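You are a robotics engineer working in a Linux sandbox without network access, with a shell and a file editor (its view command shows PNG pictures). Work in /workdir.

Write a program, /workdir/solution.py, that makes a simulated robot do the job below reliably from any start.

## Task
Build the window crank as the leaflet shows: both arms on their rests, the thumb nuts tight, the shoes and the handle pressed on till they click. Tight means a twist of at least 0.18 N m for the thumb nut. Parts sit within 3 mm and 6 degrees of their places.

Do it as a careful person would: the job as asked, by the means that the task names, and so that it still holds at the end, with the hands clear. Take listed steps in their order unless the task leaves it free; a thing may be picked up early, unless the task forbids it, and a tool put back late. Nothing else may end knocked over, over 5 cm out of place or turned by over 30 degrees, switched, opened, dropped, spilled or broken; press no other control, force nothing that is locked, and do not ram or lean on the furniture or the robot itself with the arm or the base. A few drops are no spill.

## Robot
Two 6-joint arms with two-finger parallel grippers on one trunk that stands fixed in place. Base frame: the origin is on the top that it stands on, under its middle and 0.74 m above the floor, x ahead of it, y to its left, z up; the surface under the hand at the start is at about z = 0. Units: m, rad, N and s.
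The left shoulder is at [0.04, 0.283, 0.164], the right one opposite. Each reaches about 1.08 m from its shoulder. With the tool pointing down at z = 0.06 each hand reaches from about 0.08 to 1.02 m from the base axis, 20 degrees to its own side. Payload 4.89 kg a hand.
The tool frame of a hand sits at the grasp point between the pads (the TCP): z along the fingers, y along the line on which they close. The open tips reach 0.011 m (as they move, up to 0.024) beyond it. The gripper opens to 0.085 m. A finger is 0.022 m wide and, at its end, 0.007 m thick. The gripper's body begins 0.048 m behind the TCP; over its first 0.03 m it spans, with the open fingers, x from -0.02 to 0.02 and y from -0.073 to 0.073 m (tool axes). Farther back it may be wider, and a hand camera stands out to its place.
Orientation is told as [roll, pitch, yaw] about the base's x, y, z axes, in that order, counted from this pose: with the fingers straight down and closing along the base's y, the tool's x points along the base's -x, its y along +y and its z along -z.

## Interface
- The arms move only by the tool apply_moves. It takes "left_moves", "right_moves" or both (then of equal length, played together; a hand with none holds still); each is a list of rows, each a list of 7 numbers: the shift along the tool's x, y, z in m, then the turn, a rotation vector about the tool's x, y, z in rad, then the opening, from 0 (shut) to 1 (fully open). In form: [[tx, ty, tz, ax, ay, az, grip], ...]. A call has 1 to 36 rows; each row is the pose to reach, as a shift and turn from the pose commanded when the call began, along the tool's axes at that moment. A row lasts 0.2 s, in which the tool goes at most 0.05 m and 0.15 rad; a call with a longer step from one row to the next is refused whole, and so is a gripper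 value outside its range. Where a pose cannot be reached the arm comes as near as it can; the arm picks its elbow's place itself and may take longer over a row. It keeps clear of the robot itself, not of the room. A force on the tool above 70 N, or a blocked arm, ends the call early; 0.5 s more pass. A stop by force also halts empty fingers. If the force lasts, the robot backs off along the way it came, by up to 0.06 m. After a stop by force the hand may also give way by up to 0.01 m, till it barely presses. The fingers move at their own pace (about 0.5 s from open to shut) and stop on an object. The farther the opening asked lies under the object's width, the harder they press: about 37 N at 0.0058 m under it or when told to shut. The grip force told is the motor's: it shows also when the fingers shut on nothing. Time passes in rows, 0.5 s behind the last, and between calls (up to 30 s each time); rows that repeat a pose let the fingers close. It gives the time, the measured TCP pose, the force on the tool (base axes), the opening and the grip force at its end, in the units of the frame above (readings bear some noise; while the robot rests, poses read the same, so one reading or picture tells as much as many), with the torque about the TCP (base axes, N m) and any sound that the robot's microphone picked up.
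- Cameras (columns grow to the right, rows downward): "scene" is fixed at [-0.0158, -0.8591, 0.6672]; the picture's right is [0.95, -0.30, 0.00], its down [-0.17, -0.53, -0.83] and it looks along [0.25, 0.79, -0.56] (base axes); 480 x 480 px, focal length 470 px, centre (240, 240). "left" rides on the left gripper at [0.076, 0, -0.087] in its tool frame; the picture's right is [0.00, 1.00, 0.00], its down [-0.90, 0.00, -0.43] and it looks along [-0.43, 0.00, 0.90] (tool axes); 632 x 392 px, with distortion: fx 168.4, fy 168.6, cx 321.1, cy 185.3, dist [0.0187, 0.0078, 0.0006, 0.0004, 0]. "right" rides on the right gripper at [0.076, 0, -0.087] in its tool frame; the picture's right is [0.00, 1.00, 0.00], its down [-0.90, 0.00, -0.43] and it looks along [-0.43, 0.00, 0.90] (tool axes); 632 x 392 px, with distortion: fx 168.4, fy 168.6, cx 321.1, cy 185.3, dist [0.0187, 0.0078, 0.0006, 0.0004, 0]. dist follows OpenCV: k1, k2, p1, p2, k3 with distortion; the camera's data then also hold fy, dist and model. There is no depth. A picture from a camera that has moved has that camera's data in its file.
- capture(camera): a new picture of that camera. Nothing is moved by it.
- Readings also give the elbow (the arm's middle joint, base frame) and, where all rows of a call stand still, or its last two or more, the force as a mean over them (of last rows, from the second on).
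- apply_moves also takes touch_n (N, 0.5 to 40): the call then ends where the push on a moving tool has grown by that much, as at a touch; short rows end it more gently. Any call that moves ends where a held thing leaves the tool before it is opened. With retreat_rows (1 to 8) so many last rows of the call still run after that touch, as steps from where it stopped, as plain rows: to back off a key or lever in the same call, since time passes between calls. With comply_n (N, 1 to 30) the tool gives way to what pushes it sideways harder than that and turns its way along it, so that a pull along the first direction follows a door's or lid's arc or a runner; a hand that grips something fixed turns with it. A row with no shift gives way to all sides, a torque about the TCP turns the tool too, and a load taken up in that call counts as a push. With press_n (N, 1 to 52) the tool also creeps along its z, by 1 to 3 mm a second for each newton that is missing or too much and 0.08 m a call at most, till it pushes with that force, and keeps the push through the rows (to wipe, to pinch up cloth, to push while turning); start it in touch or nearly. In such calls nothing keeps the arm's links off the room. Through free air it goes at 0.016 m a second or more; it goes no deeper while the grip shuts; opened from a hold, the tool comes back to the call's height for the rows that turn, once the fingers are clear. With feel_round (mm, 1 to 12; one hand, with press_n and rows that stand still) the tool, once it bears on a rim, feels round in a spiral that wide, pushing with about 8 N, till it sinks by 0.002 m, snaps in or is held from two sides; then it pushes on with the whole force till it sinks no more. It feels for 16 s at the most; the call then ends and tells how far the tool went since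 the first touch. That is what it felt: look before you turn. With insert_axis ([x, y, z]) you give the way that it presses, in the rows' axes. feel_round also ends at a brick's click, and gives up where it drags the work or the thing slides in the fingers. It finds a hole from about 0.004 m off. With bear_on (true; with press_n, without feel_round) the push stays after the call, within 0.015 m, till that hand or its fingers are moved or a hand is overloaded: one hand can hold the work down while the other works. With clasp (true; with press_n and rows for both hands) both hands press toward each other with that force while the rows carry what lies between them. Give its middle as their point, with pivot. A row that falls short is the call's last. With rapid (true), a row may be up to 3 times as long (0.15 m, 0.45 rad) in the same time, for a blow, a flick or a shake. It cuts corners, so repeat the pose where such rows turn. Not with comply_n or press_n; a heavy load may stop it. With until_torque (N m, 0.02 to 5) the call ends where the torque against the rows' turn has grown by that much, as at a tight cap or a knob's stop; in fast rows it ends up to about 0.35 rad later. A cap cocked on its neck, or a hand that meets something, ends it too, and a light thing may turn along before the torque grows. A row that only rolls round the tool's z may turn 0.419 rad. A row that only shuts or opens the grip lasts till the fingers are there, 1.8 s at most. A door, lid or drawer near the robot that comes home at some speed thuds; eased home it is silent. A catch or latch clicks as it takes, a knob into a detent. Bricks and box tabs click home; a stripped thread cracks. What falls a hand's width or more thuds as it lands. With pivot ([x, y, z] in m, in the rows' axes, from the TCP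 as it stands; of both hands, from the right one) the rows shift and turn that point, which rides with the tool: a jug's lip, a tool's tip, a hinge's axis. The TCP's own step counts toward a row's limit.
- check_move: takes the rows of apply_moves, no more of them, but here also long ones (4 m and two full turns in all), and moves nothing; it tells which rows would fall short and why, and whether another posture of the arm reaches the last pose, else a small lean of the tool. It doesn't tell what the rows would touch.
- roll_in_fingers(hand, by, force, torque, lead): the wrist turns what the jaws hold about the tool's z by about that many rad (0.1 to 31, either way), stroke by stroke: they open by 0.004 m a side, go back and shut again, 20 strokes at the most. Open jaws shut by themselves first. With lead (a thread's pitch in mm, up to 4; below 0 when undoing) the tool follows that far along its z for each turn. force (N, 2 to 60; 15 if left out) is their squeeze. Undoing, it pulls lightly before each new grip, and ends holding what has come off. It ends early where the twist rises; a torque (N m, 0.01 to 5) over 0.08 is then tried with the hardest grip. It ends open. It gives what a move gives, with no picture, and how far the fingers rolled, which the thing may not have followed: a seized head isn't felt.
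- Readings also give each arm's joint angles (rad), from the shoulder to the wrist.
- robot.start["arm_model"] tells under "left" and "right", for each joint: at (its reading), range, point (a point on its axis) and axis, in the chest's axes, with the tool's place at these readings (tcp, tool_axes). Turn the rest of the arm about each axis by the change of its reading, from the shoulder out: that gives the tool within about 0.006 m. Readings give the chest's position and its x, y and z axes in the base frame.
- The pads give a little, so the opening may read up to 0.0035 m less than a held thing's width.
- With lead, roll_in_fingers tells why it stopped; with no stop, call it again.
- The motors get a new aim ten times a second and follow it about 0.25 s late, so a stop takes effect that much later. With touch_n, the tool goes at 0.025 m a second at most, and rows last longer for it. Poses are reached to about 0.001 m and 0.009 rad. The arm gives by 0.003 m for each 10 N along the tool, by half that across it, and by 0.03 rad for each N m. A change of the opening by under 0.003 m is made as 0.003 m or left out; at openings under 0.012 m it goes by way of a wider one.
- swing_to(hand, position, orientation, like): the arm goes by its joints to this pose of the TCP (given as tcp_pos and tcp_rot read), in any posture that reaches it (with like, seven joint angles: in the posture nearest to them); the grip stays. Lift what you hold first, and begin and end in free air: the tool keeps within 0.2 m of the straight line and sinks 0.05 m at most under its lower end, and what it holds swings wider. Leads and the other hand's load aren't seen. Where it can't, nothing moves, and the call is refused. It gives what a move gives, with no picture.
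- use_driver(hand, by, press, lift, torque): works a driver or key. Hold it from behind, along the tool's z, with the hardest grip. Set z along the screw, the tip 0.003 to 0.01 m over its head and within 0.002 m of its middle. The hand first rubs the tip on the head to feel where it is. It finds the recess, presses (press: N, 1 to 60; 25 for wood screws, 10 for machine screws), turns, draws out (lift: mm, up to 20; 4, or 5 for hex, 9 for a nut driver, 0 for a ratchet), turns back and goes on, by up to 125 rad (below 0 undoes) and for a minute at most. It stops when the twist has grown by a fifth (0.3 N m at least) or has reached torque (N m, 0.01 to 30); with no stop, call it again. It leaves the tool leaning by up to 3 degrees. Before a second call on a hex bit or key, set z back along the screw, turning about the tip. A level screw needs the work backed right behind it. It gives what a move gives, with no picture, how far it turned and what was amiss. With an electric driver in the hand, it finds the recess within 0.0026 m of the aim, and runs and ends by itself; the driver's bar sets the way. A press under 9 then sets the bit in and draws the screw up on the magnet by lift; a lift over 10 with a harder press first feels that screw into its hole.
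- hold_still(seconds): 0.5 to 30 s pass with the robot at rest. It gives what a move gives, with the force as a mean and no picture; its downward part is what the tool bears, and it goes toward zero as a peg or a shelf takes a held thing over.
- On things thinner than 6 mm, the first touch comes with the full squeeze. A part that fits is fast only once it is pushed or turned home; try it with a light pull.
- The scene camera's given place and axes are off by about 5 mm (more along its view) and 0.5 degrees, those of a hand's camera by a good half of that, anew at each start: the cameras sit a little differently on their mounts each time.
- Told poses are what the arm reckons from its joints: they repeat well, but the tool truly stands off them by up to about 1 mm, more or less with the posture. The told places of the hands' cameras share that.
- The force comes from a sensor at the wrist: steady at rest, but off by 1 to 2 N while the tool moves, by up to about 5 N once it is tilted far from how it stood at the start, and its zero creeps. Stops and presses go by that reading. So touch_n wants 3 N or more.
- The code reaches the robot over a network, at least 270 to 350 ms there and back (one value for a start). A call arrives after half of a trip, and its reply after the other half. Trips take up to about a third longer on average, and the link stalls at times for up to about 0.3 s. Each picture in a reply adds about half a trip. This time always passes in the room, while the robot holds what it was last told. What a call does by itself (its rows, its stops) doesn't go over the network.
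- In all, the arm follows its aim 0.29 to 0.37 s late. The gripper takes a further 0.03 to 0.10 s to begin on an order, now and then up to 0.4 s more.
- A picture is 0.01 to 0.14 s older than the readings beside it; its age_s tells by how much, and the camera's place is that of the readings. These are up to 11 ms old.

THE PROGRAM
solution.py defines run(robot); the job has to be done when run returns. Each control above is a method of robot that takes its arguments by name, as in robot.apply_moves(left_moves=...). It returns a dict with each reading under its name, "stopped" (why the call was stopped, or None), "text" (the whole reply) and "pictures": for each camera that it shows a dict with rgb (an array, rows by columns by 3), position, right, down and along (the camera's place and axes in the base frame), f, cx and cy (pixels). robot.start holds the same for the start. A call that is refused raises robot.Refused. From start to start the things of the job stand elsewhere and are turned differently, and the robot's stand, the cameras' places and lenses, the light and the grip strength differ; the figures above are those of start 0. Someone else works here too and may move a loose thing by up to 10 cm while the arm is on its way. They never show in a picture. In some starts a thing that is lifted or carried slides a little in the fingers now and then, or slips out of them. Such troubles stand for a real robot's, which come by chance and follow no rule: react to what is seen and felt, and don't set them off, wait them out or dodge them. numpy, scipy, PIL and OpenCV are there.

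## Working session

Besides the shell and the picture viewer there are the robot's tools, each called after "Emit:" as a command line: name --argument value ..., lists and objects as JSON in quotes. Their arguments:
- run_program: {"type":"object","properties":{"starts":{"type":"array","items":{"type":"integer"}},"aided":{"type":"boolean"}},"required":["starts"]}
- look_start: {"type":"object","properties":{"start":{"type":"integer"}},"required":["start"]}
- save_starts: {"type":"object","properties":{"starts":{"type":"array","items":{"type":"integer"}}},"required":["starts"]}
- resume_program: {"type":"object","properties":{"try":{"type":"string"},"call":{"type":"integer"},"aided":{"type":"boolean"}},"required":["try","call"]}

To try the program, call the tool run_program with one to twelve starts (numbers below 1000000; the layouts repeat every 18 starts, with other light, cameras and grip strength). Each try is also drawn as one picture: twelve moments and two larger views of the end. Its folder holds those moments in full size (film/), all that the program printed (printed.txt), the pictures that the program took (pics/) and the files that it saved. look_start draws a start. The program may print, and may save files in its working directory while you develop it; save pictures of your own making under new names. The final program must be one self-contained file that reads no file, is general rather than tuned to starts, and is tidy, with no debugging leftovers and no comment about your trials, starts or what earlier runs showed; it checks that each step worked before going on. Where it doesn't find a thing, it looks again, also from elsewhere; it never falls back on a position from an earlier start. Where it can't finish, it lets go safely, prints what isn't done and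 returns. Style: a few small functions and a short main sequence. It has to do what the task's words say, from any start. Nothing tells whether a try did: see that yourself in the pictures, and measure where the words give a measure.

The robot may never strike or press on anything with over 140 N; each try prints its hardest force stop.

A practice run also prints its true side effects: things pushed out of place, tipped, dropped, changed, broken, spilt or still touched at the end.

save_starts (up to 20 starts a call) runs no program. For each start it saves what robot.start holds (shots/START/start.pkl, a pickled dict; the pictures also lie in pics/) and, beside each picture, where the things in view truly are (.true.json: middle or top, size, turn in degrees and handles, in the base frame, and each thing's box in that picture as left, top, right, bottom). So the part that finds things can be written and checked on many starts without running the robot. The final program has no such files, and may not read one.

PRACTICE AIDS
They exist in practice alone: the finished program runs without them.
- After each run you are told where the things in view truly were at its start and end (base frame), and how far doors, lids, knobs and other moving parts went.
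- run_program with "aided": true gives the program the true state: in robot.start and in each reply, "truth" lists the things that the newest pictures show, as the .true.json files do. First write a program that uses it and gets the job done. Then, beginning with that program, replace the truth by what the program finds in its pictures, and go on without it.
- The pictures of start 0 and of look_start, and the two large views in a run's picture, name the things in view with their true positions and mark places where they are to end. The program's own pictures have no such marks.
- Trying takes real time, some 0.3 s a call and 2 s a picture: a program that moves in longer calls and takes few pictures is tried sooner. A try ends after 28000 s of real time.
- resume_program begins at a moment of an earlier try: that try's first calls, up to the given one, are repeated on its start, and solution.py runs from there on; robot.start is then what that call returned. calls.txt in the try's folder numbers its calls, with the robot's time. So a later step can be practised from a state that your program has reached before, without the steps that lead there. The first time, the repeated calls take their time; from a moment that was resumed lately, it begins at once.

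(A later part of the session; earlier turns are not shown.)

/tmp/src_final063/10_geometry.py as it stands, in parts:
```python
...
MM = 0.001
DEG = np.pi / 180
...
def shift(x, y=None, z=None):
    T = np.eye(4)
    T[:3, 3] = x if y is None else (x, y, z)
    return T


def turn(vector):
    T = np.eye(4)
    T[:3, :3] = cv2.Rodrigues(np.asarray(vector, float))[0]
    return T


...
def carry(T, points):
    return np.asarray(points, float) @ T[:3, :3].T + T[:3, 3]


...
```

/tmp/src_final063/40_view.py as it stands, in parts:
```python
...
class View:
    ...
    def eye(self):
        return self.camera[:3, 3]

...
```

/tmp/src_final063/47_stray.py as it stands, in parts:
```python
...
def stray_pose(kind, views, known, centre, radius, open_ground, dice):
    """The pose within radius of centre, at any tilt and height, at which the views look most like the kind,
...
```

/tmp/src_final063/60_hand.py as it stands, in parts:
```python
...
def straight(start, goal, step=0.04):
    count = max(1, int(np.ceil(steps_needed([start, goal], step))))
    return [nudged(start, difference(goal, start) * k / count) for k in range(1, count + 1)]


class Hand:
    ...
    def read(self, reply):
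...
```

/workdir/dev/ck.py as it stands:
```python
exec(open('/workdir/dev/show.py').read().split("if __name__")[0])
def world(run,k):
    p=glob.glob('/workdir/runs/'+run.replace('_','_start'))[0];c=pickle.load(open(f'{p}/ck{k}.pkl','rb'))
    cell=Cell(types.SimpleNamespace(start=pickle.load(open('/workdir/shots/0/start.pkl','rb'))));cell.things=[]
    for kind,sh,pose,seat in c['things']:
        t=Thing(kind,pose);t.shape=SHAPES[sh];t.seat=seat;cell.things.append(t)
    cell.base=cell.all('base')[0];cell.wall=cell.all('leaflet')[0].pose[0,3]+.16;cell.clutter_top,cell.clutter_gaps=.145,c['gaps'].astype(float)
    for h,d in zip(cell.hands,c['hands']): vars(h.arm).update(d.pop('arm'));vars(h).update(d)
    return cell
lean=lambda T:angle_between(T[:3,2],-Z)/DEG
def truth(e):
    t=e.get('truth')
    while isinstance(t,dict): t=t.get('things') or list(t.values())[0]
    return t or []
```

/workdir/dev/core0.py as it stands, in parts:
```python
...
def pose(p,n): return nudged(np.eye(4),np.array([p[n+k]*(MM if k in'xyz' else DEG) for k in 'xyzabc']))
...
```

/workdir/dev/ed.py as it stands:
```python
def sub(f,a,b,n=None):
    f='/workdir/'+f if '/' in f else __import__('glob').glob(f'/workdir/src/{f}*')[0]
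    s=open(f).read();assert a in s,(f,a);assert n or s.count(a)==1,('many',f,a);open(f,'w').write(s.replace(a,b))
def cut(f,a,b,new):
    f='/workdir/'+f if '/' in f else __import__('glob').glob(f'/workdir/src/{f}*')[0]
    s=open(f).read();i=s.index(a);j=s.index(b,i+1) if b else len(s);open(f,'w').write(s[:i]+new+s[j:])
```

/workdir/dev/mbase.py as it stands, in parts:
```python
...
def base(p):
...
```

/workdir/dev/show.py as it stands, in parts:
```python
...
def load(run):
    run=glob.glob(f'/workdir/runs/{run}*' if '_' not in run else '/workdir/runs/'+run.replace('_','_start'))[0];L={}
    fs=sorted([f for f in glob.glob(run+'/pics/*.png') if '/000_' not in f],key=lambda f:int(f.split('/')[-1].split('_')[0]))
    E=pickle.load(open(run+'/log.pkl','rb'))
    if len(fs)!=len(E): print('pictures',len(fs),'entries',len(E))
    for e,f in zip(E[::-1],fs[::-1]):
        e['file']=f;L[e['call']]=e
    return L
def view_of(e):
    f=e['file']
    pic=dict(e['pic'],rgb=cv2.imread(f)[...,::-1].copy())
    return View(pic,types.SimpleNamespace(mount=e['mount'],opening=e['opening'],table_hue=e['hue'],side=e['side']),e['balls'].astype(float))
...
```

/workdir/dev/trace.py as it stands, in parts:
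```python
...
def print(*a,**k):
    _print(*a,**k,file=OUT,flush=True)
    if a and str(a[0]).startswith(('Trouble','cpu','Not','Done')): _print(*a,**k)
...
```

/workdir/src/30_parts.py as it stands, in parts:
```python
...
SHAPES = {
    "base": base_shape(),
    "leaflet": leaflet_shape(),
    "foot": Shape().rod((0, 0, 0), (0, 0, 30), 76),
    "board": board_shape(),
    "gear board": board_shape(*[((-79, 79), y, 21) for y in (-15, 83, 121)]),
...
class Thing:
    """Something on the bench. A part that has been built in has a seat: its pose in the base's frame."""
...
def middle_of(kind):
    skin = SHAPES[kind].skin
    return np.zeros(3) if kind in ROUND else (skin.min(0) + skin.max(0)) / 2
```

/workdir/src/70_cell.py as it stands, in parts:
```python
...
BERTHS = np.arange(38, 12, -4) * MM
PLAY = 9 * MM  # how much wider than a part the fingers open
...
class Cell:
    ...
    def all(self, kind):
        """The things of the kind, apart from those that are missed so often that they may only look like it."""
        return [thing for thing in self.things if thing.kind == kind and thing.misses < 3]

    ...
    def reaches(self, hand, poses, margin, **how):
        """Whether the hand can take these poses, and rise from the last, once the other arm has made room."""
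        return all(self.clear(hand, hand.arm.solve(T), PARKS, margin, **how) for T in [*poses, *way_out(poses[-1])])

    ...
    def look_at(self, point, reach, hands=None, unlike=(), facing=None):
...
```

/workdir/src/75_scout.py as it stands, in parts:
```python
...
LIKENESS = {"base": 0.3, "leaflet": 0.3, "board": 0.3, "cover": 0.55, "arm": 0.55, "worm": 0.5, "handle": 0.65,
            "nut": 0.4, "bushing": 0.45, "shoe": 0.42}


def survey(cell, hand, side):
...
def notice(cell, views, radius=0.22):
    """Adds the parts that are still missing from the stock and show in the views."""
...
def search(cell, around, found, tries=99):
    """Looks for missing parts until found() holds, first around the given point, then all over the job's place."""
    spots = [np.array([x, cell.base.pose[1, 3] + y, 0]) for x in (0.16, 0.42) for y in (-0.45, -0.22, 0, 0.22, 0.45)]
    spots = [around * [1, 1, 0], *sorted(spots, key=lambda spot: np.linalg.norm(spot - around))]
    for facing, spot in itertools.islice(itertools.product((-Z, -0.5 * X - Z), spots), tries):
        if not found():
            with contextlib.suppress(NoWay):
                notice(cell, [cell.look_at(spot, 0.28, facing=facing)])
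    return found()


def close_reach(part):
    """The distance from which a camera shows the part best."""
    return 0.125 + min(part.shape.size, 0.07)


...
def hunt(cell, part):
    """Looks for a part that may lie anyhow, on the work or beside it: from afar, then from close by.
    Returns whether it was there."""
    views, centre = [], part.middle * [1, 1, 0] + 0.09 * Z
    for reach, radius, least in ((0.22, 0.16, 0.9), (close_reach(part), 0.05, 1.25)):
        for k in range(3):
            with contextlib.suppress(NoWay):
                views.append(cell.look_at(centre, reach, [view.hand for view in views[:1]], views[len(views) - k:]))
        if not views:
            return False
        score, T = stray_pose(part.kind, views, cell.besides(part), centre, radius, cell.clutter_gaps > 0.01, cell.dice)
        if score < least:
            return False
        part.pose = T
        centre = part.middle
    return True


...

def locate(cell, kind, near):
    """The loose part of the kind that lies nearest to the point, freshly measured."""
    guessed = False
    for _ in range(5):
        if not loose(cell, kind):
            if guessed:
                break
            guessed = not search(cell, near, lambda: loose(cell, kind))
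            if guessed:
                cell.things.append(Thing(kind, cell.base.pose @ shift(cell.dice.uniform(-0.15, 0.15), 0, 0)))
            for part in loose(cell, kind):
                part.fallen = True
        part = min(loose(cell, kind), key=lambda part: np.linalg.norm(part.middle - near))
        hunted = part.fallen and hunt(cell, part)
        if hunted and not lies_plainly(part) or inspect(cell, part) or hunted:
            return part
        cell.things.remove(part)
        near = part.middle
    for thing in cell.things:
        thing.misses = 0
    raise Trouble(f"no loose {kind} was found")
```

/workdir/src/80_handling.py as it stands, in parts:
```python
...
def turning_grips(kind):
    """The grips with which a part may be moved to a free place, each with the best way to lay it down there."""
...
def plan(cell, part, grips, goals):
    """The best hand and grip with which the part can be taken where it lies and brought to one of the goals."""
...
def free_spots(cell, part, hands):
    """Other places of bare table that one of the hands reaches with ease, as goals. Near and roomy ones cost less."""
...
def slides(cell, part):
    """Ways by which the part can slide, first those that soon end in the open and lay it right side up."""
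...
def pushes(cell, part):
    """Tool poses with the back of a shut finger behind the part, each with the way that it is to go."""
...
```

View /tmp/a.png

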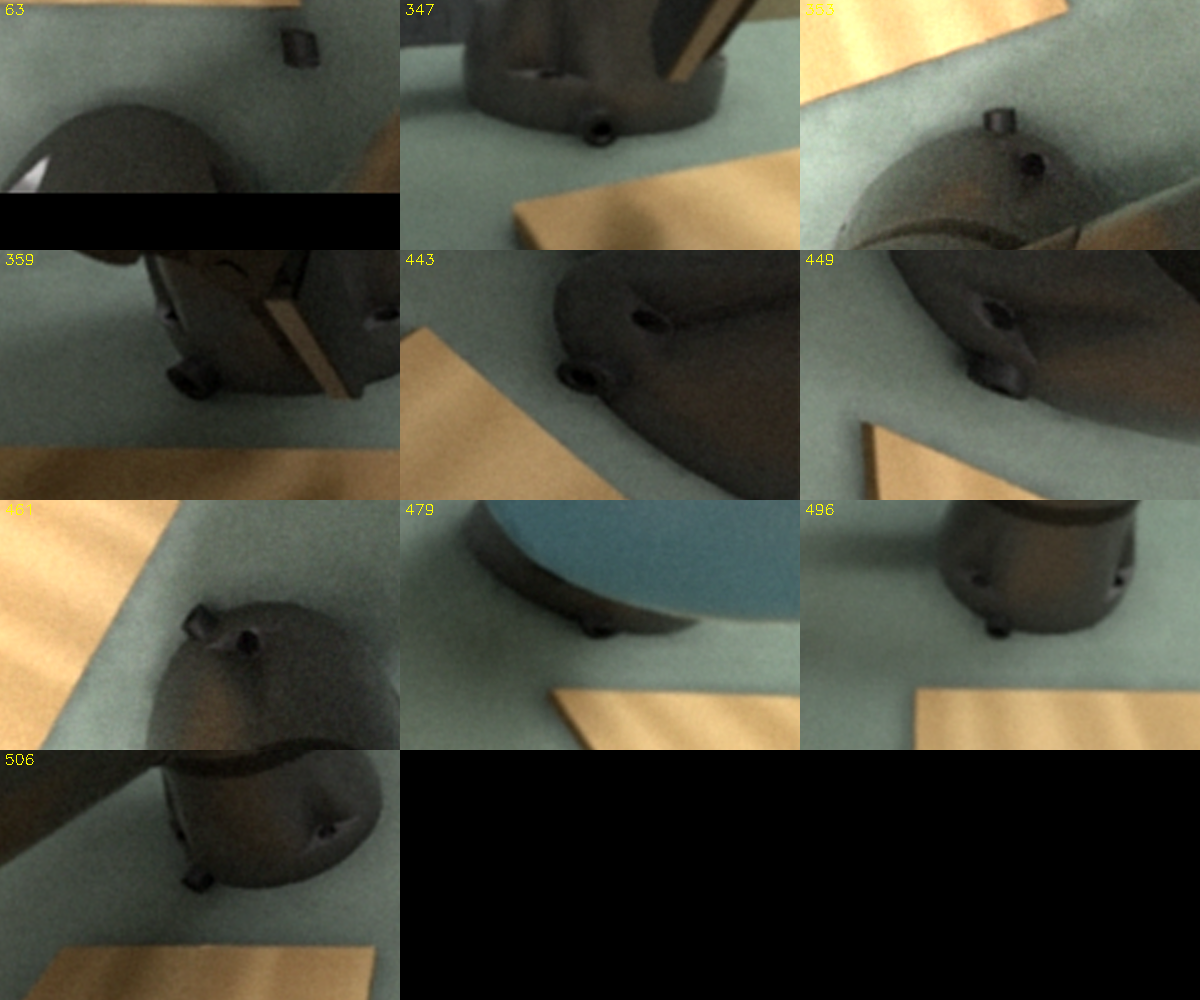

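```bash
cd /workdir; for s in 3 21 39 57 93 111 129 147 165 183 201; do for d in runs/*_start$s; do [ -f $d/trace.txt ] && grep -H -E "inspect shoe|HUNT shoe" $d/trace.txt | head -4 | cut -c6-110; done; done 2>/dev/null | tail -30; grep -n -B1 -A4 '"foot"' src/30_parts.py; cat src/47_stray.py
```

```text
023_start57/trace.txt: #299 inspect shoe True [399.8  46.1   8.8] tilt87 4s ERR[-0.2 -0.1 -0.2] t86/87
023_start57/trace.txt: #316 inspect shoe True [396.2  37.4   7.8] tilt0 2s ERR[-0.8 -0.6  0.6] t0/0
032_start93/trace.txt: #353 inspect shoe True [159.8 332.5   8.7] tilt93 6s ERR[ 0.6  0.5 -0.3] t86/93
032_start93/trace.txt: #375 inspect shoe True [376.5 -13.6   7. ] tilt180 3s ERR[0.5 0.4 0.3] t180/180
032_start93/trace.txt: #396 inspect shoe True [442.5 -27.2   7.9] tilt0 3s ERR[-0.5 -0.2  0.7] t0/0
032_start93/trace.txt: #459 inspect shoe True [201.9 528.9   7.1] tilt0 3s ERR[-1.1  0.9 -0.2] t0/0
036_start111/trace.txt: #491 inspect shoe True [159.8 332.2   8.2] tilt92 6s ERR[ 0.5  0.3 -0.8] t86/92
036_start111/trace.txt: #515 inspect shoe True [226.5 176.6   6.5] tilt180 3s ERR[ 0.5 -1.4 -0.2] t180/18
036_start111/trace.txt: #539 inspect shoe True [369.3 -16.6   8.5] tilt87 6s ERR[ 0.4 -0.8 -0.5] t86/87
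036_start111/trace.txt: #562 inspect shoe True [435.3 -18.9   7.9] tilt0 3s ERR[ 0.3 -0.9  0.7] t0/0
041_start129/trace.txt: #379 inspect shoe True [159.5 332.3   9.2] tilt92 6s ERR[0.3 0.3 0.2] t86/92
041_start129/trace.txt: #403 inspect shoe True [225.9 177.5   6.2] tilt180 3s ERR[-1.1  0.5 -0.5] t180/18
041_start129/trace.txt: #431 inspect shoe True [428.6  82.7  10.1] tilt87 6s ERR[-0.5 -0.5  1.1] t86/87
041_start129/trace.txt: #453 inspect shoe True [430.5  77.5   8.3] tilt0 3s ERR[ 0.5 -0.5  1.1] t0/0
047_start147/trace.txt: #540 inspect shoe True [159.1 332.5   9.3] tilt93 7s ERR[-0.2  0.5  0.3] t86/93
047_start147/trace.txt: #577 HUNT shoe True b[ -50.4 -216.9    6.7] 17s ERR[-0.4 -0.6  1.4] t180/176
047_start147/trace.txt: #583 inspect shoe True [156.7 264.8   8. ] tilt180 2s ERR[-0.3 -0.2  1.3] t180/18
047_start147/trace.txt: #610 inspect shoe True [219.8 167.2   9.7] tilt86 6s ERR[ 0.7 -0.   0.7] t86/86
050_start165/trace.txt: #402 inspect shoe True [158.9 332.4   9.6] tilt92 6s ERR[-0.4  0.4  0.6] t86/92
050_start165/trace.txt: #426 inspect shoe True [221.7 172.    7.2] tilt180 3s ERR[ 0.7 -0.   0.4] t180/18
050_start165/trace.txt: #454 inspect shoe True [189.8 141.9  10.8] tilt88 6s ERR[-0.   0.1  1.8] t90/88
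050_start165/trace.txt: #478 inspect shoe True [375.6  -8.7   8.2] tilt0 3s ERR[0.6 0.3 0.9] t0/0
062_start183/trace.txt: #352 inspect shoe True [158.9 332.6   8.6] tilt93 8s ERR[-0.4  0.6 -0.4] t86/93
062_start183/trace.txt: #374 inspect shoe True [374.5 -12.1   7.5] tilt180 3s ERR[-0.5 -0.1  0.8] t180/18
062_start183/trace.txt: #395 inspect shoe True [436.7 -22.    8.1] tilt0 3s ERR[-0.3  0.   0.8] t0/0
062_start183/trace.txt: #475 inspect shoe True [203.6 528.2   8.1] tilt0 3s ERR[0.6 0.2 0.9] t0/0
066_start201/trace.txt: #353 inspect shoe False [162. 334.  12.] tilt0 2s
066_start201/trace.txt: #359 inspect shoe True [204.3 528.5   8.1] tilt0 2s
066_start201/trace.txt: #518 HUNT shoe False b[77.5  0.   0. ] 10s
066_start201/trace.txt: #518 inspect shoe False [274.5  41.9  -0.3] tilt0 2s
75-    "leaflet": leaflet_shape(),
76:    "foot": Shape().rod((0, 0, 0), (0, 0, 30), 76),
77-    "board": board_shape(),
78-    "gear board": board_shape(*[((-79, 79), y, 21) for y in (-15, 83, 121)]),
79-    "worm board": board_shape(*[((-62, -38), y, 26) for y in (61, 119)]),
80-    "worm": worm_shape(),


# ---------------------------------------------------------------- finding a part that has fallen and may lie anyhow

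def on_table(view, points):
    """Where the rays from the view's eye through the points meet the table."""
    eye = view.eye.astype(points.dtype)
    return eye[:2] - (points - eye)[..., :2] * (eye[2] / np.minimum(points[..., 2:] - eye[2], -0.01))


def new_edges(view, known):
    """For each pixel, how clearly it lies on an edge that no known thing has."""
    strength = np.linalg.norm(view.slopes, axis=2)
    ridges = cv2.morphologyEx(strength, cv2.MORPH_TOPHAT, np.ones((5, 5))) ** 2
    edges = ridges / (ridges + (0.6 * view.faint) ** 2)
    for thing in known:
        points = view.among(other for other in known if other is not thing).edges(thing.shape, thing.pose, 1.5)[0]
        for pixel in view.project(points).round().astype(int).tolist():
            cv2.circle(edges, pixel, 2, 0, -1)
    return edges


def traces(view, materials, known, grid):
    """How much the view shows of each material, and of edges to them, that no known thing accounts for: as layers
    over a grid of points on the table."""
    patches = [cv2.morphologyEx(view.materials[material], cv2.MORPH_OPEN, np.ones((3, 3))) for material in materials]
    edges = new_edges(view, known) * cv2.dilate(sum(patches), np.ones((5, 5)))
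    layers = sample(np.dstack([*(patch - 0.4 for patch in patches), edges]).astype(np.float32), view.project(grid))
    for thing in known:
        covered = thing.shape.hides(thing.pose, grid.reshape(-1, 3), view.eye, 2 * MM)
        for solid, hidden in zip(thing.shape.solids, covered):
            if solid.material in materials:
                layers[hidden.reshape(grid.shape[:2]), materials.index(solid.material)] = 0
    return layers * top_view(view, grid, [thing for thing in known if thing.kind == "leaflet"], 8 * MM)[1][..., None]


class Spoor:
    """Scores many poses of a part at once, by how much of what is new in the views they account for."""

    def __init__(self, kind, views, known, centre, radius, open_ground, dice):
        shape, self.kind, self.views, self.known = SHAPES[kind], kind, views, known
        materials = sorted({solid.material for solid in shape.solids})
        areas = np.cumsum([np.sort(solid.half)[1:].prod() for solid in shape.solids])
        solids = [shape.solids[k] for k in np.searchsorted(areas, np.linspace(0.01, 0.99, 40) * areas[-1])]
        inside = [carry(solid.place, solid.half * dice.uniform(-0.8, 0.8, 3)) for solid in solids]
        on_edges = shape.points[np.linspace(0, len(shape.points) - 1, 60).astype(int)]
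        self.points = np.r_[inside, on_edges] - middle_of(kind)
        self.layers = [materials.index(solid.material) for solid in solids] + [len(materials)] * 60
        areas = [window(on_table(view, centre), 1.5 * (radius + shape.size) + 0.04) for view in views]
        self.corners = [GROUND[area][0, 0, :2].astype(np.float32) for area in areas]
        self.maps = self.sharp = [traces(view, materials, known, GROUND[area]) * open_ground[area][..., None]
                                  for view, area in zip(views, areas)]

    def blur(self, width):
        self.maps = [cv2.GaussianBlur(layers, (0, 0), width / PITCH) for layers in self.sharp]

    def __call__(self, turns, middles):
        points = (self.points @ turns.as_matrix().transpose(0, 2, 1) + middles[:, None]).astype(np.float32)
        found = sum(sample(layers, (on_table(view, points) - corner)[..., ::-1] / PITCH)
                    for view, corner, layers in zip(self.views, self.corners, self.maps))
        sunk = np.maximum(-points[..., 2].min(1), 0)
        return 2.5 * found[:, range(100), self.layers].mean(1) / len(self.views) - 20 * sunk

    def best(self, poses, leeway):
        """The best of the poses once fitted to the edges, after its score. None may lie within a known thing."""
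        shape, middle, views = SHAPES[self.kind], middle_of(self.kind), [view.among(self.known) for view in self.views]
        for reaches, kept in (((4,), 15), ((3, 2, 1.5), 1)):
            poses = np.array([fit(shape, T, views, leeway, reaches) for T in poses])
            scores = self(Rotation.from_matrix(poses[:, :3, :3]), poses[:, :3, :3] @ middle + poses[:, :3, 3])
            for k, T in enumerate(poses):
                found, inside = support(shape, T, views), carry(T, self.points[:40] + middle) + MM * Z
                scores[k] += 2 * found.sum() / max(len(found), 0.4 * len(views) * len(shape.points))
                scores[k] -= sum(np.mean(thing.shape.clearance(thing.pose, inside) == 0) for thing in self.known)
            poses = poses[np.argsort(-scores)[:kept]]
        return scores.max(), poses[0]


def climb(spoor, centre, radius, dice):
    """The best turns and middles near centre: they start by chance and climb while the blur goes out of the views."""
    turns = Rotation.from_quat(dice.normal(size=(12000, 4)))
    low, high = np.maximum(centre - radius, [-1, -1, 0]), np.minimum(centre + radius, [1, 1, 0.14])
    middles = dice.uniform(low, high, (len(turns), 3))
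    levers = 1.5 * np.sqrt(spoor.points.var(0).sum() - spoor.points.var(0))
    for blur, rounds, kept in ((8 * MM, 4, 3000), (4 * MM, 20, 800), (2 * MM, 50, 250), (1 * MM, 60, 60)):
        spoor.blur(blur)
        scores = spoor(turns, middles)
        for _ in range(rounds):
            strides = blur * np.exp(dice.normal(-0.5, 0.8, (2, len(scores), 1)))
            spins, slides = strides * dice.normal(size=(2, len(scores), 3))
            gains = np.maximum(spoor(turns * Rotation.from_rotvec(spins / levers), middles + slides) - scores, 0)
            taken = gains[:, None] > 0
            turns = turns * Rotation.from_rotvec(taken * spins / levers)
            middles, scores = middles + taken * slides, scores + gains
        best = np.argsort(-scores)[:kept]
        turns, middles = turns[best], middles[best]
    return turns, middles


def right_side(kind, T, views):
    """The pose with the worm's z axis upward, or with that side of a flat part up which the views show."""
    if kind == "worm":
        return frame(T[:3, 3], Z - T[2, 1] * T[:3, 1], np.cross(T[:3, 1], Z))
    if kind in TELLS:
        marks, flip = TELLS[kind]
        return max((T, T @ flip), key=lambda T: sum((view.edges(marks, T, 1.5)[3] - 0.3).sum() for view in views))
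    return T


def stray_pose(kind, views, known, centre, radius, open_ground, dice):
    """The pose within radius of centre, at any tilt and height, at which the views look most like the kind,
    after its score."""
    spoor = Spoor(kind, views, known, centre, radius, open_ground, dice)
    turns, middles = climb(spoor, centre, radius, dice)
    poses = [shift(place) @ turn(vector) @ shift(-middle_of(kind)) for vector, place in zip(turns.as_rotvec(), middles)]
    if kind in TELLS:
        poses = [T if T[2, 2] > 0 else T @ TELLS[kind][1] for T in poses]
    else:
        poses += [T @ turn(np.pi * X) for T in poses[:20]]
    found = [spoor.best(poses, (2, 2, 2, 6, 6, 6))]
    if kind in ROUND:
        levels = [shift(place) @ lie for place in middles[:10] for lie in LIES[kind]]
        found.append(spoor.best(levels, (3, 3, 3, 1, 1, 1)))
    score, T = max(found, key=lambda pair: pair[0])
    return score, right_side(kind, T, [view.among(known) for view in views])
```

```bash
cd /workdir; sed -n 1,30p src/20_shape.py | grep -n -E "def |material"; cat > /tmp/t2.py <<'E'
exec(open('/workdir/dev/ck.py').read())
import time
L=load('066_201');cell=world('066_201',12)
print([ (t.kind,t.pose[:2,3]) for t in cell.all('foot')], [s.material for s in SHAPES['foot'].solids])
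P=np.array([.131,.385,.009])
for mat in ('grey','black'):
    for s in SHAPES['foot'].solids:
        try: s.material=mat
        except AttributeError: SHAPES['foot'].solids[0]=s._replace(material=mat)
    for cs in ((353,461,506),(353,359,461),(347,353,496)):
        vs=[view_of(L[c]) for c in cs]
        for centre,r in ((np.array([.162,.334,.09]),.16),(P,.05)):
            sc,T=stray_pose('shoe',vs,cell.things,centre,r,cell.clutter_gaps>.01,cell.dice)
            print(mat,cs,r,f'{sc:.2f}',carry(T,middle_of('shoe'))*1e3,T[:3,2])
part=Thing('shoe',T);
part.pose=shift(P)@turn(-14*DEG*Z)@turn(90*DEG*Y)@shift(-middle_of('shoe'));cell.things.append(part)
for cell.berth in BERTHS:
  for cell.play in (PLAY,4*MM):
    t=time.time();w=plan(cell,part,turning_grips('shoe'),free_spots(cell,part,cell.hands))
    print(cell.berth,cell.play,w and (w.hand.side,lean(part.pose@w.grip.tool)),round(time.time()-t))
E
./py /tmp/t2.py
```

```text
3:Solid = collections.namedtuple("Solid", "place half round material")
9:    def __init__(self, material=None, spacing=1.5):
10:        self.material, self.spacing = material, spacing
14:    def made_of(self, material):
15:        self.material = material
18:    def _along(self, length):
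22:    def _add(self, points, tangents):
27:    def line(self, *corners):
[('foot', array([0.1, 0.4])), ('foot', array([ 0.1, -0.4]))] [None]
grey (353, 461, 506) 0.16 1.56 [132.6 384.9   7.6] [ 1.  -0.2 -0.2]
grey (353, 461, 506) 0.05 1.47 [132.6 384.9   7.6] [ 1.  -0.2 -0.2]
grey (353, 359, 461) 0.16 1.50 [132.6 384.9   8.1] [ 1.  -0.2 -0.2]
grey (353, 359, 461) 0.05 1.52 [132.6 384.9   8.1] [ 1.  -0.2 -0.2]
grey (347, 353, 496) 0.16 1.20 [131.9 384.6   9.6] [ 0.9 -0.2 -0.2]
grey (347, 353, 496) 0.05 1.30 [131.9 384.6   9.6] [ 0.9 -0.2 -0.2]
black (353, 461, 506) 0.16 1.52 [132.6 384.9   7.6] [ 1.  -0.2 -0.2]
black (353, 461, 506) 0.05 1.52 [132.6 384.9   7.6] [ 1.  -0.2 -0.2]
black (353, 359, 461) 0.16 1.44 [132.5 384.9   8.1] [ 1.  -0.2 -0.2]
black (353, 359, 461) 0.05 1.42 [132.6 384.9   8.1] [ 1.  -0.2 -0.2]
black (347, 353, 496) 0.16 1.17 [132.4 384.3  10.1] [ 1.  -0.2 -0.1]
black (347, 353, 496) 0.05 0.94 [132.3 384.2  11.5] [ 0.1 -0.2  1. ]
0.038 0.009000000000000001 None 3
0.038 0.004 None 1
0.034 0.009000000000000001 None 1
0.034 0.004 None 1
0.03 0.009000000000000001 None 1
0.03 0.004 None 1
0.026000000000000002 0.009000000000000001 None 1
0.026000000000000002 0.004 None 1
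0.022 0.009000000000000001 None 1
0.022 0.004 None 1
0.018000000000000002 0.009000000000000001 None 1
0.018000000000000002 0.004 None 1
0.014 0.009000000000000001 None 1
0.014 0.004 None 1
```

```bash
cd /workdir; cat src/50_arm.py | sed -n 1,90p; cat > /tmp/t3.py <<'E'
exec(open('/workdir/dev/ck.py').read())
import time
cell=world('066_201',12)
print([t.pose[:2,3]*1e3 for t in cell.all('foot')])
P=np.array([.131,.385,.009])
part=Thing('shoe',np.eye(4));part.pose=shift(P)@turn(-14*DEG*Z)@turn(90*DEG*Y)@shift(-middle_of('shoe'));cell.things.append(part)
S=slides(cell,part);print(len(S),np.array(S[:5])*1e3)
PP=list(itertools.islice(pushes(cell,part),600));print(len(PP))
for cell.berth in [*BERTHS,.01,.006,0]:
    n=0;first=None
    for (T,way),hand in itertools.product(PP,cell.hands):
        rows=straight(T,shift(way)@T,.02)
        if cell.reaches(hand,[T],MM,gaps=[0.0]) and cell.reaches(hand,rows,MM,gaps=[0.0],but=[part]):
            n+=1;first=first or (hand.side,lean(T),way*1e3)
    print(cell.berth*1e3,n,first)
E
./py /tmp/t3.py
```

```text
# ---------------------------------------------------------------- the arms' reach

DOWN = np.diag([-1.0, 1.0, -1.0, 1.0])
JOINTS = [0, 1, 3, 4, 5, 6]
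PARKS = [np.array([pan, -0.3, 1.0, 0.7, np.pi / 2, 0.0]) for pan in (-0.7, 0.0, 0.55)]
EASE = np.array([0.3, 0.0, 1.9, 1.9, np.pi / 2, 0.0])
HAND_BALLS = np.array([[0, 0, -0.085, 0.04], [0, 0.038, -0.07, 0.03], [0, -0.038, -0.07, 0.03],
                       [0.082, 0, -0.099, 0.032], [0.05, 0, -0.12, 0.025]])


def upright(position, yaw=0.0):
    """A tool pose with the fingers straight down."""
    return shift(position) @ turn(yaw * Z) @ DOWN


def balls_along(a, b, radius, count):
    return np.c_[np.linspace(a, b, count), np.full(count, radius)]


def ball_gap(a, b):
    return (np.linalg.norm(a[:, None, :3] - b[None, :, :3], axis=2) - a[:, None, 3] - b[None, :, 3]).min()


class Arm:
    """The links of one arm. The left one is reckoned as the mirror image of a right one."""

    def __init__(self, start, side):
        model = start["arm_model"][side]
        self.mirror = np.diag([1.0, -1.0 if side == "left" else 1.0, 1.0, 1.0])
        points = carry(self.mirror, np.array(model["point"])[JOINTS] + start["chest position"])
        tcp = carry(self.mirror, np.add(model["tcp"], start["chest position"]))
        across = heading(model["at"][0] + np.pi / 2)
        flat = points - np.outer(points @ across, across)
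        link = unit(carry(self.mirror, model["axis"][5]))
        self.root = points[0]
        self.offsets = (points - self.root) @ across
        self.upper, self.fore = np.linalg.norm(flat[2:4] - flat[1:3], axis=1)
        self.wrist = abs((points[5] - points[4]) @ link)
        self.tool = np.linalg.norm(np.cross(tcp - points[4], link))
        self.limits = np.array(model["range"])[JOINTS] + [0.04, -0.04]

    def solve(self, T):
        """The joint angles for a tool pose, elbow up; None if it is out of reach."""
        T = self.mirror @ T @ self.mirror
        z = T[:3, 2]
        centre = T[:3, 3] - self.tool * z - self.root
        radius = np.hypot(*centre[:2])
        if radius < self.offsets[4] + 0.02:
            return None
        pan = np.arctan2(centre[1], centre[0]) - np.arcsin(self.offsets[4] / radius)
        forward, across = heading(pan), heading(pan + np.pi / 2)
        if abs(z @ across) > 0.93:
            return None
        link = unit(np.cross(z, across))
        out, up = (centre - self.wrist * link) @ np.c_[forward, Z]
        bend = (out ** 2 + up ** 2 - self.upper ** 2 - self.fore ** 2) / (2 * self.upper * self.fore)
        if abs(bend) > 0.97:
            return None
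        bend = np.arccos(bend)
        lift = np.arctan2(out, up) - np.arctan2(self.fore * np.sin(bend), self.upper + self.fore * np.cos(bend))
        nod = lift + bend + np.arctan2(link[2], link @ forward)
        roll = np.arctan2(T[:3, 1] @ link, -T[:3, 0] @ link)
        angles = np.array([pan, lift, bend, nod, np.arccos(z @ across), roll])
        return angles if ((self.limits[:, 0] < angles) & (angles < self.limits[:, 1])).all() else None

    def chain(self, angles):
        """The tool pose at these angles, and balls that fill the arm's root, its forearm and its hand."""
        pan, lift, bend, nod, swing, roll = angles
        forward, across = heading(pan), heading(pan + np.pi / 2)
        upper, fore, link = (np.sin(a) * forward + np.cos(a) * Z
                             for a in (lift, lift + bend, lift + bend - nod + np.pi / 2))
        z = np.cos(swing) * across + np.sin(swing) * np.cross(across, link)
        elbow = self.root + self.upper * upper
        wrist = elbow + self.fore * fore + self.offsets[3] * across
        knuckle = wrist + (self.offsets[4] - self.offsets[3]) * across
        centre = knuckle + self.wrist * link
        T = frame(centre + self.tool * z, z, -link) @ turn(roll * Z)
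        side = self.offsets[1] * across
        root = np.r_[[[*self.root[:2], 0.05, 0.071]],
                     balls_along(self.root - 0.08 * Z, self.root + 0.02 * Z, 0.066, 4),
                     balls_along(self.root, self.root + 1.1 * side, 0.062, 4),
                     balls_along(self.root + side, elbow + side, 0.055, 10)]
        forearm = np.r_[balls_along(elbow + 1.1 * side, elbow, 0.062, 4), balls_along(elbow, wrist, 0.045, 10)]
        hand = np.r_[balls_along(wrist - 0.02 * across, knuckle, 0.042, 4),
                     balls_along(knuckle - 0.02 * link, centre, 0.042, 4),
                     balls_along(centre - 0.02 * z, centre + 0.14 * z, 0.04, 5),
                     np.c_[carry(T, HAND_BALLS[:, :3]), HAND_BALLS[:, 3]]]
        return (self.mirror @ T @ self.mirror, *(balls @ self.mirror for balls in (root, forearm, hand)))


[array([ 60. , 419.8]), array([  60. , -420.2])]
47 [[ -45.1  -89.2    0. ]
 [ -16.4  -78.3    0. ]
 [ -37.2  -92.8    0. ]
 [  -9.5  -79.4    0. ]
 [ -63.3 -102.     0. ]]
458
38.0 0 None
34.0 0 None
30.0 0 None
26.000000000000004 0 None
22.0 0 None
18.000000000000004 0 None
14.0 10 ('right', np.float64(35.0), array([ -69.6, -112.2,    0. ]))
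10.0 12 ('left', np.float64(35.0), array([ -41.6, -104. ,    0. ]))
6.0 12 ('left', np.float64(35.0), array([ -41.6, -104. ,    0. ]))
0.0 12 ('left', np.float64(35.0), array([ -41.6, -104. ,    0. ]))
```

```bash
cd /workdir; python3 - <<'E'
exec(open('dev/ed.py').read())
sub('75','''def locate(cell, kind, near):
    """The loose part of the kind that lies nearest to the point, freshly measured."""
    guessed = False
    for _ in range(5):''','''def hiding_place(cell):
    """A place to hunt for a part that shows nowhere plainly: by chance on the work, or somewhere around it."""
    along, x, y = cell.dice.uniform((-0.15, 0.15, -0.45), (0.15, 0.45, 0.45))
    return cell.dice.choice([cell.base.pose @ shift(along, 0, 0), shift(x, cell.base.pose[1, 3] + y, 0)])


def locate(cell, kind, near):
    """The loose part of the kind that lies nearest to the point, freshly measured."""
    guessed = False
    for _ in range(7):''')
sub('75','''Thing(kind, cell.base.pose @ shift(cell.dice.uniform(-0.15, 0.15), 0, 0)))''','''Thing(kind, hiding_place(cell)))''')
sub('75','''        cell.things.remove(part)
        near = part.middle
''','''        if part.fallen:
            cell.things.remove(part)
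        part.fallen, near = True, part.middle
''')
sub('75','''notice(cell, [cell.look_at(spot, 0.28, facing=facing)])''','''notice(cell, [cell.look_at(spot + cell.dice.normal(0, [0.02, 0.02, 0]), 0.28, facing=facing)])''')
E
./mk /workdir/runs/066_start201/ck11.pkl; awk 'length>120' src/*.py; sed -n '338p' runs/066_start201/calls.txt
```

```text
RESUME='/workdir/runs/066_start201/ck11.pkl'
STOP=99
338 1074.8 s apply_moves
```

Emit:
resume_program --try "runs/066_start201" --call 338 --aided true

```text
start 201: the program ran to its end; ended at 5060 s after 1772 calls; force stops 0; side effects: none; picture: runs/067_start201/film.png
truly, at the start (base frame, m): crank operator base middle [0.315, 0.111, 0.056], turned -122.0 degrees; bushing middle [0.324, 0.529, 0.006], turned 74.0 degrees; gear arm middle [0.366, 0.461, 0.028], turned 179.0 degrees; bushing middle [0.259, 0.418, 0.015], turned -108.0 degrees; gear arm middle [0.365, 0.371, 0.028], turned 179.0 degrees; worm shaft middle [0.405, -0.135, 0.025], turned -90.0 degrees; gear cover middle [0.305, -0.185, 0.018], turned -90.0 degrees; slide shoe middle [0.203, 0.528, 0.007], turned -123.0 degrees; thumb nut middle [0.272, -0.269, 0.018], turned 2.0 degrees; slide shoe middle [0.159, 0.332, 0.009], turned 88.0 degrees; thumb nut middle [0.424, -0.273, 0.018], turned -157.0 degrees; crank handle middle [0.219, -0.186, 0.019], turned -21.0 degrees; leaflet middle [0.593, 0.119, 0.133], turned -89.0 degrees; faucet body middle [0.4, 0.79, 0.071], turned -90.0 degrees; worm parts board middle [0.33, -0.185, 0.013], turned -90.0 degrees
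truly, at the end (base frame, m): crank operator base middle [0.315, 0.109, 0.056], turned -122.0 degrees; gear arm middle [0.268, 0.034, 0.085], turned -121.0 degrees; bushing middle [0.331, 0.136, 0.072], turned -172.0 degrees; gear arm middle [0.362, 0.183, 0.085], turned 58.0 degrees; worm shaft middle [0.303, 0.117, 0.08], turned -123.0 degrees; gear cover middle [0.315, 0.109, 0.092], turned 58.0 degrees; slide shoe middle [0.398, 0.241, 0.089], turned 56.0 degrees; thumb nut middle [0.331, 0.136, 0.109], turned 10.0 degrees; thumb nut middle [0.298, 0.082, 0.109], turned -135.0 degrees; crank handle middle [0.219, -0.186, 0.019], turned -21.0 degrees; worm parts board middle [0.33, -0.185, 0.013], turned -90.0 degrees; gear parts board middle [0.322, 0.416, 0.011], turned -91.0 degrees; faucet body middle [0.4, 0.79, 0.071], turned -90.0 degrees; basil pizza slice middle [0.335, -0.65, 0.021], turned -93.0 degrees; olive pizza slice middle [0.25, -0.65, 0.021], turned -90.0 degrees; serving board middle [0.25, -0.65, 0.005], turned -90.0 degrees
Trouble: no loose shoe was found
Trouble: no loose shoe was found
Trouble: no loose shoe was found
Trouble: no loose shoe was found
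Trouble: no loose shoe was found
Trouble: no loose shoe was found
Trouble: no loose shoe was found
Trouble: no loose shoe was found
Trouble: no loose shoe was found
Trouble: no loose shoe was found
Trouble: no loose shoe was found
Trouble: no loose shoe was found
Trouble: no loose shoe was found
Trouble: no loose shoe was found
Trouble: no loose shoe was found
Trouble: no loose shoe was found
FAILED 12 Trouble('gave up') 
cpu 611 calls 2110
```

```bash
cd /workdir; grep -v -E "notice 0s han\[ 218 -186\]$" runs/067_start201/trace.txt | cut -c1-150 | awk 'NR<=16 || /HUNT|notice|shove/' | head -50
```

```text
== step 11 at call 338
first shoe
 #353 inspect shoe False [162. 334.  12.] tilt0 2s ERR[ 31.  -51.    2.8] t90/0
   hunt shoe 1.36
   hunt shoe 1.04
 #374 HUNT shoe False b[-136.1 -301.1   13.2] 21s ERR[-0.1 -1.7  3.1] t90/20
 #380 inspect shoe False [130.9 383.3  12.4] tilt20 1s ERR[-0.1 -1.7  3.1] t90/20
 #386 inspect shoe True [201.2 529.2   7. ] tilt0 2s ERR[-1.8  1.2 -0.2] t0/0
  plan shoe 0s left cost0.8 lean15/15 goal[398.2 242.   88.5] tilt0
  #394 refit shoe d[ 2.1 -1.  -0.2] r[-0. -0.  0.] s0.57 ERR[ 0.3  0.2 -0.5] t0/0
  #398 refit shoe held d[0.1 1.1 0. ] r[ 0.  0. -0.] s0.36 ERR[0.5 1.2 0.4] t0/0
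  #399 picked o18.0
  #402 refit base d[ 0.4 -0.4  0.2] r[ 0.  -0.  -0.1] s0.64 ERR[ 0.8 -0.2 -0.3] t0/0
  #402 HOLD shoe x-2 d[-1.  -0.8 -0. ] r[-0.2  0.8  0. ] ev-7>14 ERR[-0.2 -0.8  0.3] t0/1 0s
  #402 refit arm held d[ 0.1 -0.3 -0. ] r[ 0.   0.  -0.2] s0.48 ERR[ 1.3  0.7 -0.8] t0/0
   pin [-156.4    0.9   89. ]
 #521 HUNT shoe False b[88.2  0.   0. ] 8s ERR[-128.8 -207.7  -89.6] t0/0
 #601 HUNT shoe False b[-62.9  -0.    0. ] 8s ERR[-49.3 -78.6 -88.9] t0/0
 #694 HUNT shoe False b[ 74.7 -18.5  98.2] 18s ERR[-137.9 -186.1    8. ] t0/46
 #787 HUNT shoe False b[-12.2  -0.    0. ] 7s ERR[ -76.3 -122.3  -90. ] t0/0
 #896 HUNT shoe False b[-137.7 -302.6    7.1] 15s ERR[-0.6  0.1 -1.7] t90/97
 #995 HUNT shoe False b[ 73.9 -18.   96.1] 19s ERR[-137.  -185.3    6. ] t0/43
 #1120 HUNT shoe False b[-137.2 -301.7    8.2] 15s ERR[-0.1 -0.9 -1.2] t90/103
 #1271 HUNT shoe False b[-142.5 -297.2   11. ] 21s ERR[7.  1.3 1.9] t90/56
 #1374 HUNT shoe False b[73.1  0.  -0. ] 9s ERR[-121.  -194.1  -90.1] t0/0
 #1487 HUNT shoe False b[120.5 -19.8  96.4] 18s ERR[-162.5 -224.3    7.9] t0/105
 #1593 HUNT shoe False b[48.4  0.  -0. ] 8s ERR[-108.2 -173.7  -89. ] t0/0
 #1695 HUNT shoe False b[67.5 14.3 93.6] 18s ERR[-105.5 -196.8    5.3] t0/114
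 #1808 HUNT shoe False b[-137.8 -304.7    7.9] 20s ERR[-1.4  1.9 -1.1] t90/9
 #1919 HUNT shoe False b[ -17.2 -131.5  105.5] 19s ERR[  81.8 -192.1   95.5] t90/67
 #2011 HUNT shoe False b[-120.3    0.     0. ] 8s ERR[-19.4 -30.  -89.2] t0/0
 #2104 HUNT shoe False b[333.8 294.9  92.3] 15s ERR[  -7.8 -571.6    2.8] t0/34
```

```bash
cd /workdir; grep -E "hunt shoe|HUNT" runs/067_start201/trace.txt | awk '/hunt/{printf "%s ",$3} /HUNT/{print $1,$4,$5,$6,$7,$8}'; echo; cat runs/0[3-6]*/trace.txt | awk '/^   hunt/{s=s" "$3} /HUNT/{print $3,$4,s,$0; s=""}' > /tmp/hunts.txt; python3 - <<'E'
import re,numpy as np,collections
R=collections.defaultdict(list)
for l in open('/tmp/hunts.txt'):
    m=re.match(r'(\w+) (\w+)  (\S+) (-?\d\S+) .*ERR\[(.*?)\]',l)
    if m:
        e=np.linalg.norm([float(x) for x in m[5].split()])
        R[m[1],e<8].append((float(m[4]),float(m[3])))
for k in sorted(R): print(k,len(R[k]),sorted(R[k])[:6] if k[1] else sorted(R[k])[::-1][:10])
E
```

```text
1.36 1.04 #374 False b[-136.1 -301.1 13.2] 21s
0.26 #521 False b[88.2 0. 0. ]
0.52 #601 False b[-62.9 -0. 0. ]
0.99 0.81 #694 False b[ 74.7 -18.5 98.2]
-0.36 #787 False b[-12.2 -0. 0. ]
1.46 1.08 #896 False b[-137.7 -302.6 7.1] 15s
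1.02 0.70 #995 False b[ 73.9 -18. 96.1]
1.12 1.08 #1120 False b[-137.2 -301.7 8.2] 15s
1.04 0.92 #1271 False b[-142.5 -297.2 11. ]
0.88 #1374 False b[73.1 0. -0. ]
0.98 0.40 #1487 False b[120.5 -19.8 96.4] 18s
0.87 #1593 False b[48.4 0. -0. ]
1.01 0.36 #1695 False b[67.5 14.3 93.6] 18s
1.19 1.01 #1808 False b[-137.8 -304.7 7.9] 20s
1.04 0.43 #1919 False b[ -17.2 -131.5 105.5]
0.72 #2011 False b[-120.3 0. 0. ]
0.96 0.40 #2104 False b[333.8 294.9 92.3] 15s

('arm', np.False_) 5 [(1.37, 1.43), (0.94, 0.75), (0.9, 0.71), (0.74, 0.79), (0.72, 0.87)]
('arm', np.True_) 26 [(0.71, 0.87), (0.93, 0.79), (1.19, 1.19), (1.29, 1.28), (1.79, 1.63), (1.83, 2.02)]
('bushing', np.False_) 18 [(1.86, 2.17), (1.31, 3.08), (1.22, 1.21), (1.19, 1.28), (1.16, 1.29), (1.12, 1.48), (1.08, 1.31), (1.08, 1.26), (0.95, 1.31), (0.95, 1.22)]
('bushing', np.True_) 43 [(0.74, 1.44), (1.33, 1.85), (1.51, 1.96), (1.72, 2.95), (1.79, 1.7), (1.79, 2.08)]
('cover', np.False_) 1 [(1.21, 0.92)]
('cover', np.True_) 32 [(1.6, 1.63), (1.83, 1.93), (1.87, 1.74), (1.89, 2.01), (1.93, 1.95), (1.93, 2.01)]
('handle', np.False_) 1 [(1.49, 1.38)]
('handle', np.True_) 83 [(1.57, 0.96), (1.72, 1.26), (1.78, 1.63), (2.08, 2.04), (2.17, 2.05), (2.21, 1.46)]
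('nut', np.True_) 48 [(1.31, 1.58), (1.45, 1.68), (1.68, 1.98), (1.83, 2.12), (1.9, 2.14), (2.0, 2.26)]
('shoe', np.False_) 8 [(0.81, 0.99), (0.7, 1.02), (0.56, 1.14), (0.43, 1.04), (0.4, 0.98), (0.4, 0.96), (0.36, 1.01), (-0.67, 1.15)]
('shoe', np.True_) 58 [(0.92, 1.04), (1.01, 1.19), (1.04, 1.36), (1.08, 1.12), (1.08, 1.46), (1.42, 1.93)]
('worm', np.False_) 1 [(0.77, 0.91)]
('worm', np.True_) 30 [(1.23, 1.28), (1.25, 1.31), (1.26, 1.28), (1.26, 1.32), (1.29, 1.27), (1.41, 1.25)]
```

```bash
cd /workdir; python3 - <<'E'
exec(open('dev/ed.py').read())
sub('75','''"nut": 0.4, "bushing": 0.45, "shoe": 0.42}
''','''"nut": 0.4, "bushing": 0.45, "shoe": 0.42}
STRAY_LIKENESS = collections.defaultdict(lambda: 1.25, worm=1.1, shoe=0.95)
''')
sub('75','''(close_reach(part), 0.05, 1.25)):''','''(close_reach(part), 0.05, STRAY_LIKENESS[part.kind])):''')
E
./mk /workdir/runs/066_start201/ck11.pkl 12; awk 'length>120' src/*.py
```

```text
RESUME='/workdir/runs/066_start201/ck11.pkl'
STOP=12
```

Emit:
resume_program --try "runs/066_start201" --call 338 --aided true

```text
start 201: the program ran to its end; ended at 2887 s after 647 calls; force stops 0; side effects: none; picture: runs/068_start201/film.png
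truly, at the start (base frame, m): crank operator base middle [0.315, 0.111, 0.056], turned -122.0 degrees; bushing middle [0.324, 0.529, 0.006], turned 74.0 degrees; gear arm middle [0.366, 0.461, 0.028], turned 179.0 degrees; bushing middle [0.259, 0.418, 0.015], turned -108.0 degrees; gear arm middle [0.365, 0.371, 0.028], turned 179.0 degrees; worm shaft middle [0.405, -0.135, 0.025], turned -90.0 degrees; gear cover middle [0.305, -0.185, 0.018], turned -90.0 degrees; slide shoe middle [0.203, 0.528, 0.007], turned -123.0 degrees; thumb nut middle [0.272, -0.269, 0.018], turned 2.0 degrees; slide shoe middle [0.159, 0.332, 0.009], turned 88.0 degrees; thumb nut middle [0.424, -0.273, 0.018], turned -157.0 degrees; crank handle middle [0.219, -0.186, 0.019], turned -21.0 degrees; leaflet middle [0.593, 0.119, 0.133], turned -89.0 degrees; faucet body middle [0.4, 0.79, 0.071], turned -90.0 degrees; worm parts board middle [0.33, -0.185, 0.013], turned -90.0 degrees
truly, at the end (base frame, m): crank operator base middle [0.315, 0.109, 0.056], turned -122.0 degrees; gear arm middle [0.268, 0.034, 0.085], turned -121.0 degrees; gear arm middle [0.362, 0.184, 0.085], turned 58.0 degrees; worm shaft middle [0.303, 0.117, 0.08], turned -123.0 degrees; gear cover middle [0.315, 0.109, 0.092], turned 58.0 degrees; slide shoe middle [0.203, 0.528, 0.007], turned -123.0 degrees; thumb nut middle [0.331, 0.136, 0.109], turned 10.0 degrees; slide shoe middle [0.131, 0.385, 0.009], turned 76.0 degrees; thumb nut middle [0.298, 0.082, 0.109], turned -135.0 degrees; crank handle middle [0.219, -0.186, 0.019], turned -21.0 degrees; gear parts board middle [0.322, 0.416, 0.011], turned -91.0 degrees
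Trouble: the shoe lies where no hand can take it
Trouble: the shoe lies where no hand can take it
Trouble: the shoe lies where no hand can take it
Trouble: the shoe lies where no hand can take it
Trouble: the shoe lies where no hand can take it
Trouble: the shoe lies where no hand can take it
Trouble: there is no clear way for the right hand
Trouble: there is no clear way for the left hand
Trouble: there is no clear way for the right hand
Trouble: there is no clear way for the right hand
Trouble: the shoe lies where no hand can take it
Trouble: there is no clear way for the right hand
Trouble: there is no clear way for the left hand
Trouble: there is no clear way for the left hand
Trouble: there is no clear way for the right hand
Trouble: the shoe lies where no hand can take it
FAILED 11 Trouble('gave up') 
cpu 593 calls 985
```

```bash
cd /workdir; grep -E "objection|HUNT|Trouble|inspect" runs/068_start201/trace.txt | cut -c1-140 | sed -n '18,60p'
```

```text
 #512 HUNT shoe True b[-136.9 -301.1   10.4] 19s ERR[ 0.9 -1.   0. ] t90/104
 #518 inspect shoe False [132.1 384.    9. ] tilt104 1s ERR[ 0.9 -1.   0. ] t90/104
Trouble: the shoe lies where no hand can take it
  #534 objection r 35/35 [147.7 379.5  83.7] berth18 own 276/453 other 20/22 mast 40 pan0.55
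 #547 HUNT shoe True b[-137.6 -300.6   11.3] 19s ERR[ 1.7 -0.9  0.7] t90/112
  #548 objection r 12/13 [145.4 373.6 101.8] berth18 own 278/475 other 20/19 mast 47 pan0.55
 #558 inspect shoe False [132.9 384.1   9.6] tilt112 2s ERR[ 1.7 -0.9  0.7] t90/112
Trouble: the shoe lies where no hand can take it
  #574 objection r 1/11 [145.5 339.4 204.2] berth14 own 283/509 other 64/18 mast 107 pan0.55
  #581 objection r 13/16 [143.3 347.9 210. ] berth14 own 275/444 other 41/15 mast 41 pan0.55
 #588 HUNT shoe True b[-137.1 -301.4   11.2] 20s ERR[ 0.7 -0.9  0.3] t90/100
  #592 objection r 30/37 [125.9 321.  229.9] berth14 own 275/420 other 48/13 mast 68 pan0.55
 #595 inspect shoe False [132.  384.1   9.2] tilt100 2s ERR[ 0.7 -0.9  0.3] t90/100
  #597 objection r 27/30 [168.1 395.7  75.4] berth14 own 277/499 other 33/20 mast 39 pan0.55
Trouble: there is no clear way for the right hand
 #630 HUNT shoe True b[-137.5 -300.8    8.9] 19s ERR[ 0.6 -1.1  0.1] t90/100
 #636 inspect shoe False [131.9 383.9   9. ] tilt100 2s ERR[ 0.6 -1.1  0.1] t90/100
  #641 objection l 32/33 [162.9 399.   28.1] berth14 own 36/17 other 350/609 mast 141 pan-0.70
  #644 objection l 32/33 [162.9 399.   28.1] berth14 own 36/17 other 380/583 mast 141 pan-0.00
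  #647 objection l 32/33 [162.9 399.   28.1] berth14 own 36/17 other 377/622 mast 141 pan0.55
Trouble: there is no clear way for the left hand
  #661 objection r 17/22 [151.  326.6 253.8] berth14 own 275/415 other 45/22 mast 79 pan0.00
 #678 HUNT shoe True b[-136.9 -301.     9.6] 18s ERR[ 0.8 -1.1  0.6] t90/101
 #685 inspect shoe False [132.  383.9   9.5] tilt101 1s ERR[ 0.8 -1.1  0.6] t90/101
  #687 objection r 29/30 [163.4 399.4  28.1] berth14 own 278/502 other 45/18 mast 56 pan0.55
  #690 objection r 29/30 [163.4 399.4  28.1] berth14 own 278/502 other 45/18 mast 56 pan0.00
Trouble: there is no clear way for the right hand
 #724 HUNT shoe True b[-137.5 -300.5    9.4] 18s ERR[ 0.9 -1.1  0.5] t90/103
 #730 inspect shoe False [132.1 383.9   9.5] tilt103 1s ERR[ 0.9 -1.1  0.5] t90/103
  #732 objection r 28/31 [176.9 399.1  72.2] berth14 own 276/475 other 61/25 mast 60 pan0.55
  #735 objection r 28/31 [176.9 399.1  72.2] berth14 own 276/475 other 57/25 mast 60 pan-0.00
Trouble: there is no clear way for the right hand
 #768 HUNT shoe True b[-137.4 -302.3   10.1] 19s ERR[-0.5 -0.3  0.8] t90/5
 #774 inspect shoe False [130.5 384.7  10.1] tilt5 2s ERR[-0.5 -0.3  0.8] t90/5
Trouble: the shoe lies where no hand can take it
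 #798 HUNT shoe True b[-136.9 -300.9   10.2] 19s ERR[ 0.8 -1.1  0.2] t90/100
 #805 inspect shoe False [132.  383.8   9.2] tilt100 2s ERR[ 0.8 -1.1  0.2] t90/100
  #807 objection r 29/29 [ 95.  305.2  28.5] berth14 own 281/526 other 29/33 mast 52 pan0.55
Trouble: there is no clear way for the right hand
  #824 objection r 20/24 [145.6 393.8 239.7] berth14 own 275/418 other 55/21 mast 41 pan-0.00
 #841 HUNT shoe True b[-137.6 -300.7    9.4] 20s ERR[ 0.9 -0.9  0.1] t90/104
 #847 inspect shoe False [132.1 384.1   9. ] tilt104 2s ERR[ 0.9 -0.9  0.1] t90/104
  #852 objection l 31/34 [176.1 402.7  72.2] berth14 own 28/24 other 327/611 mast 112 pan-0.70
```

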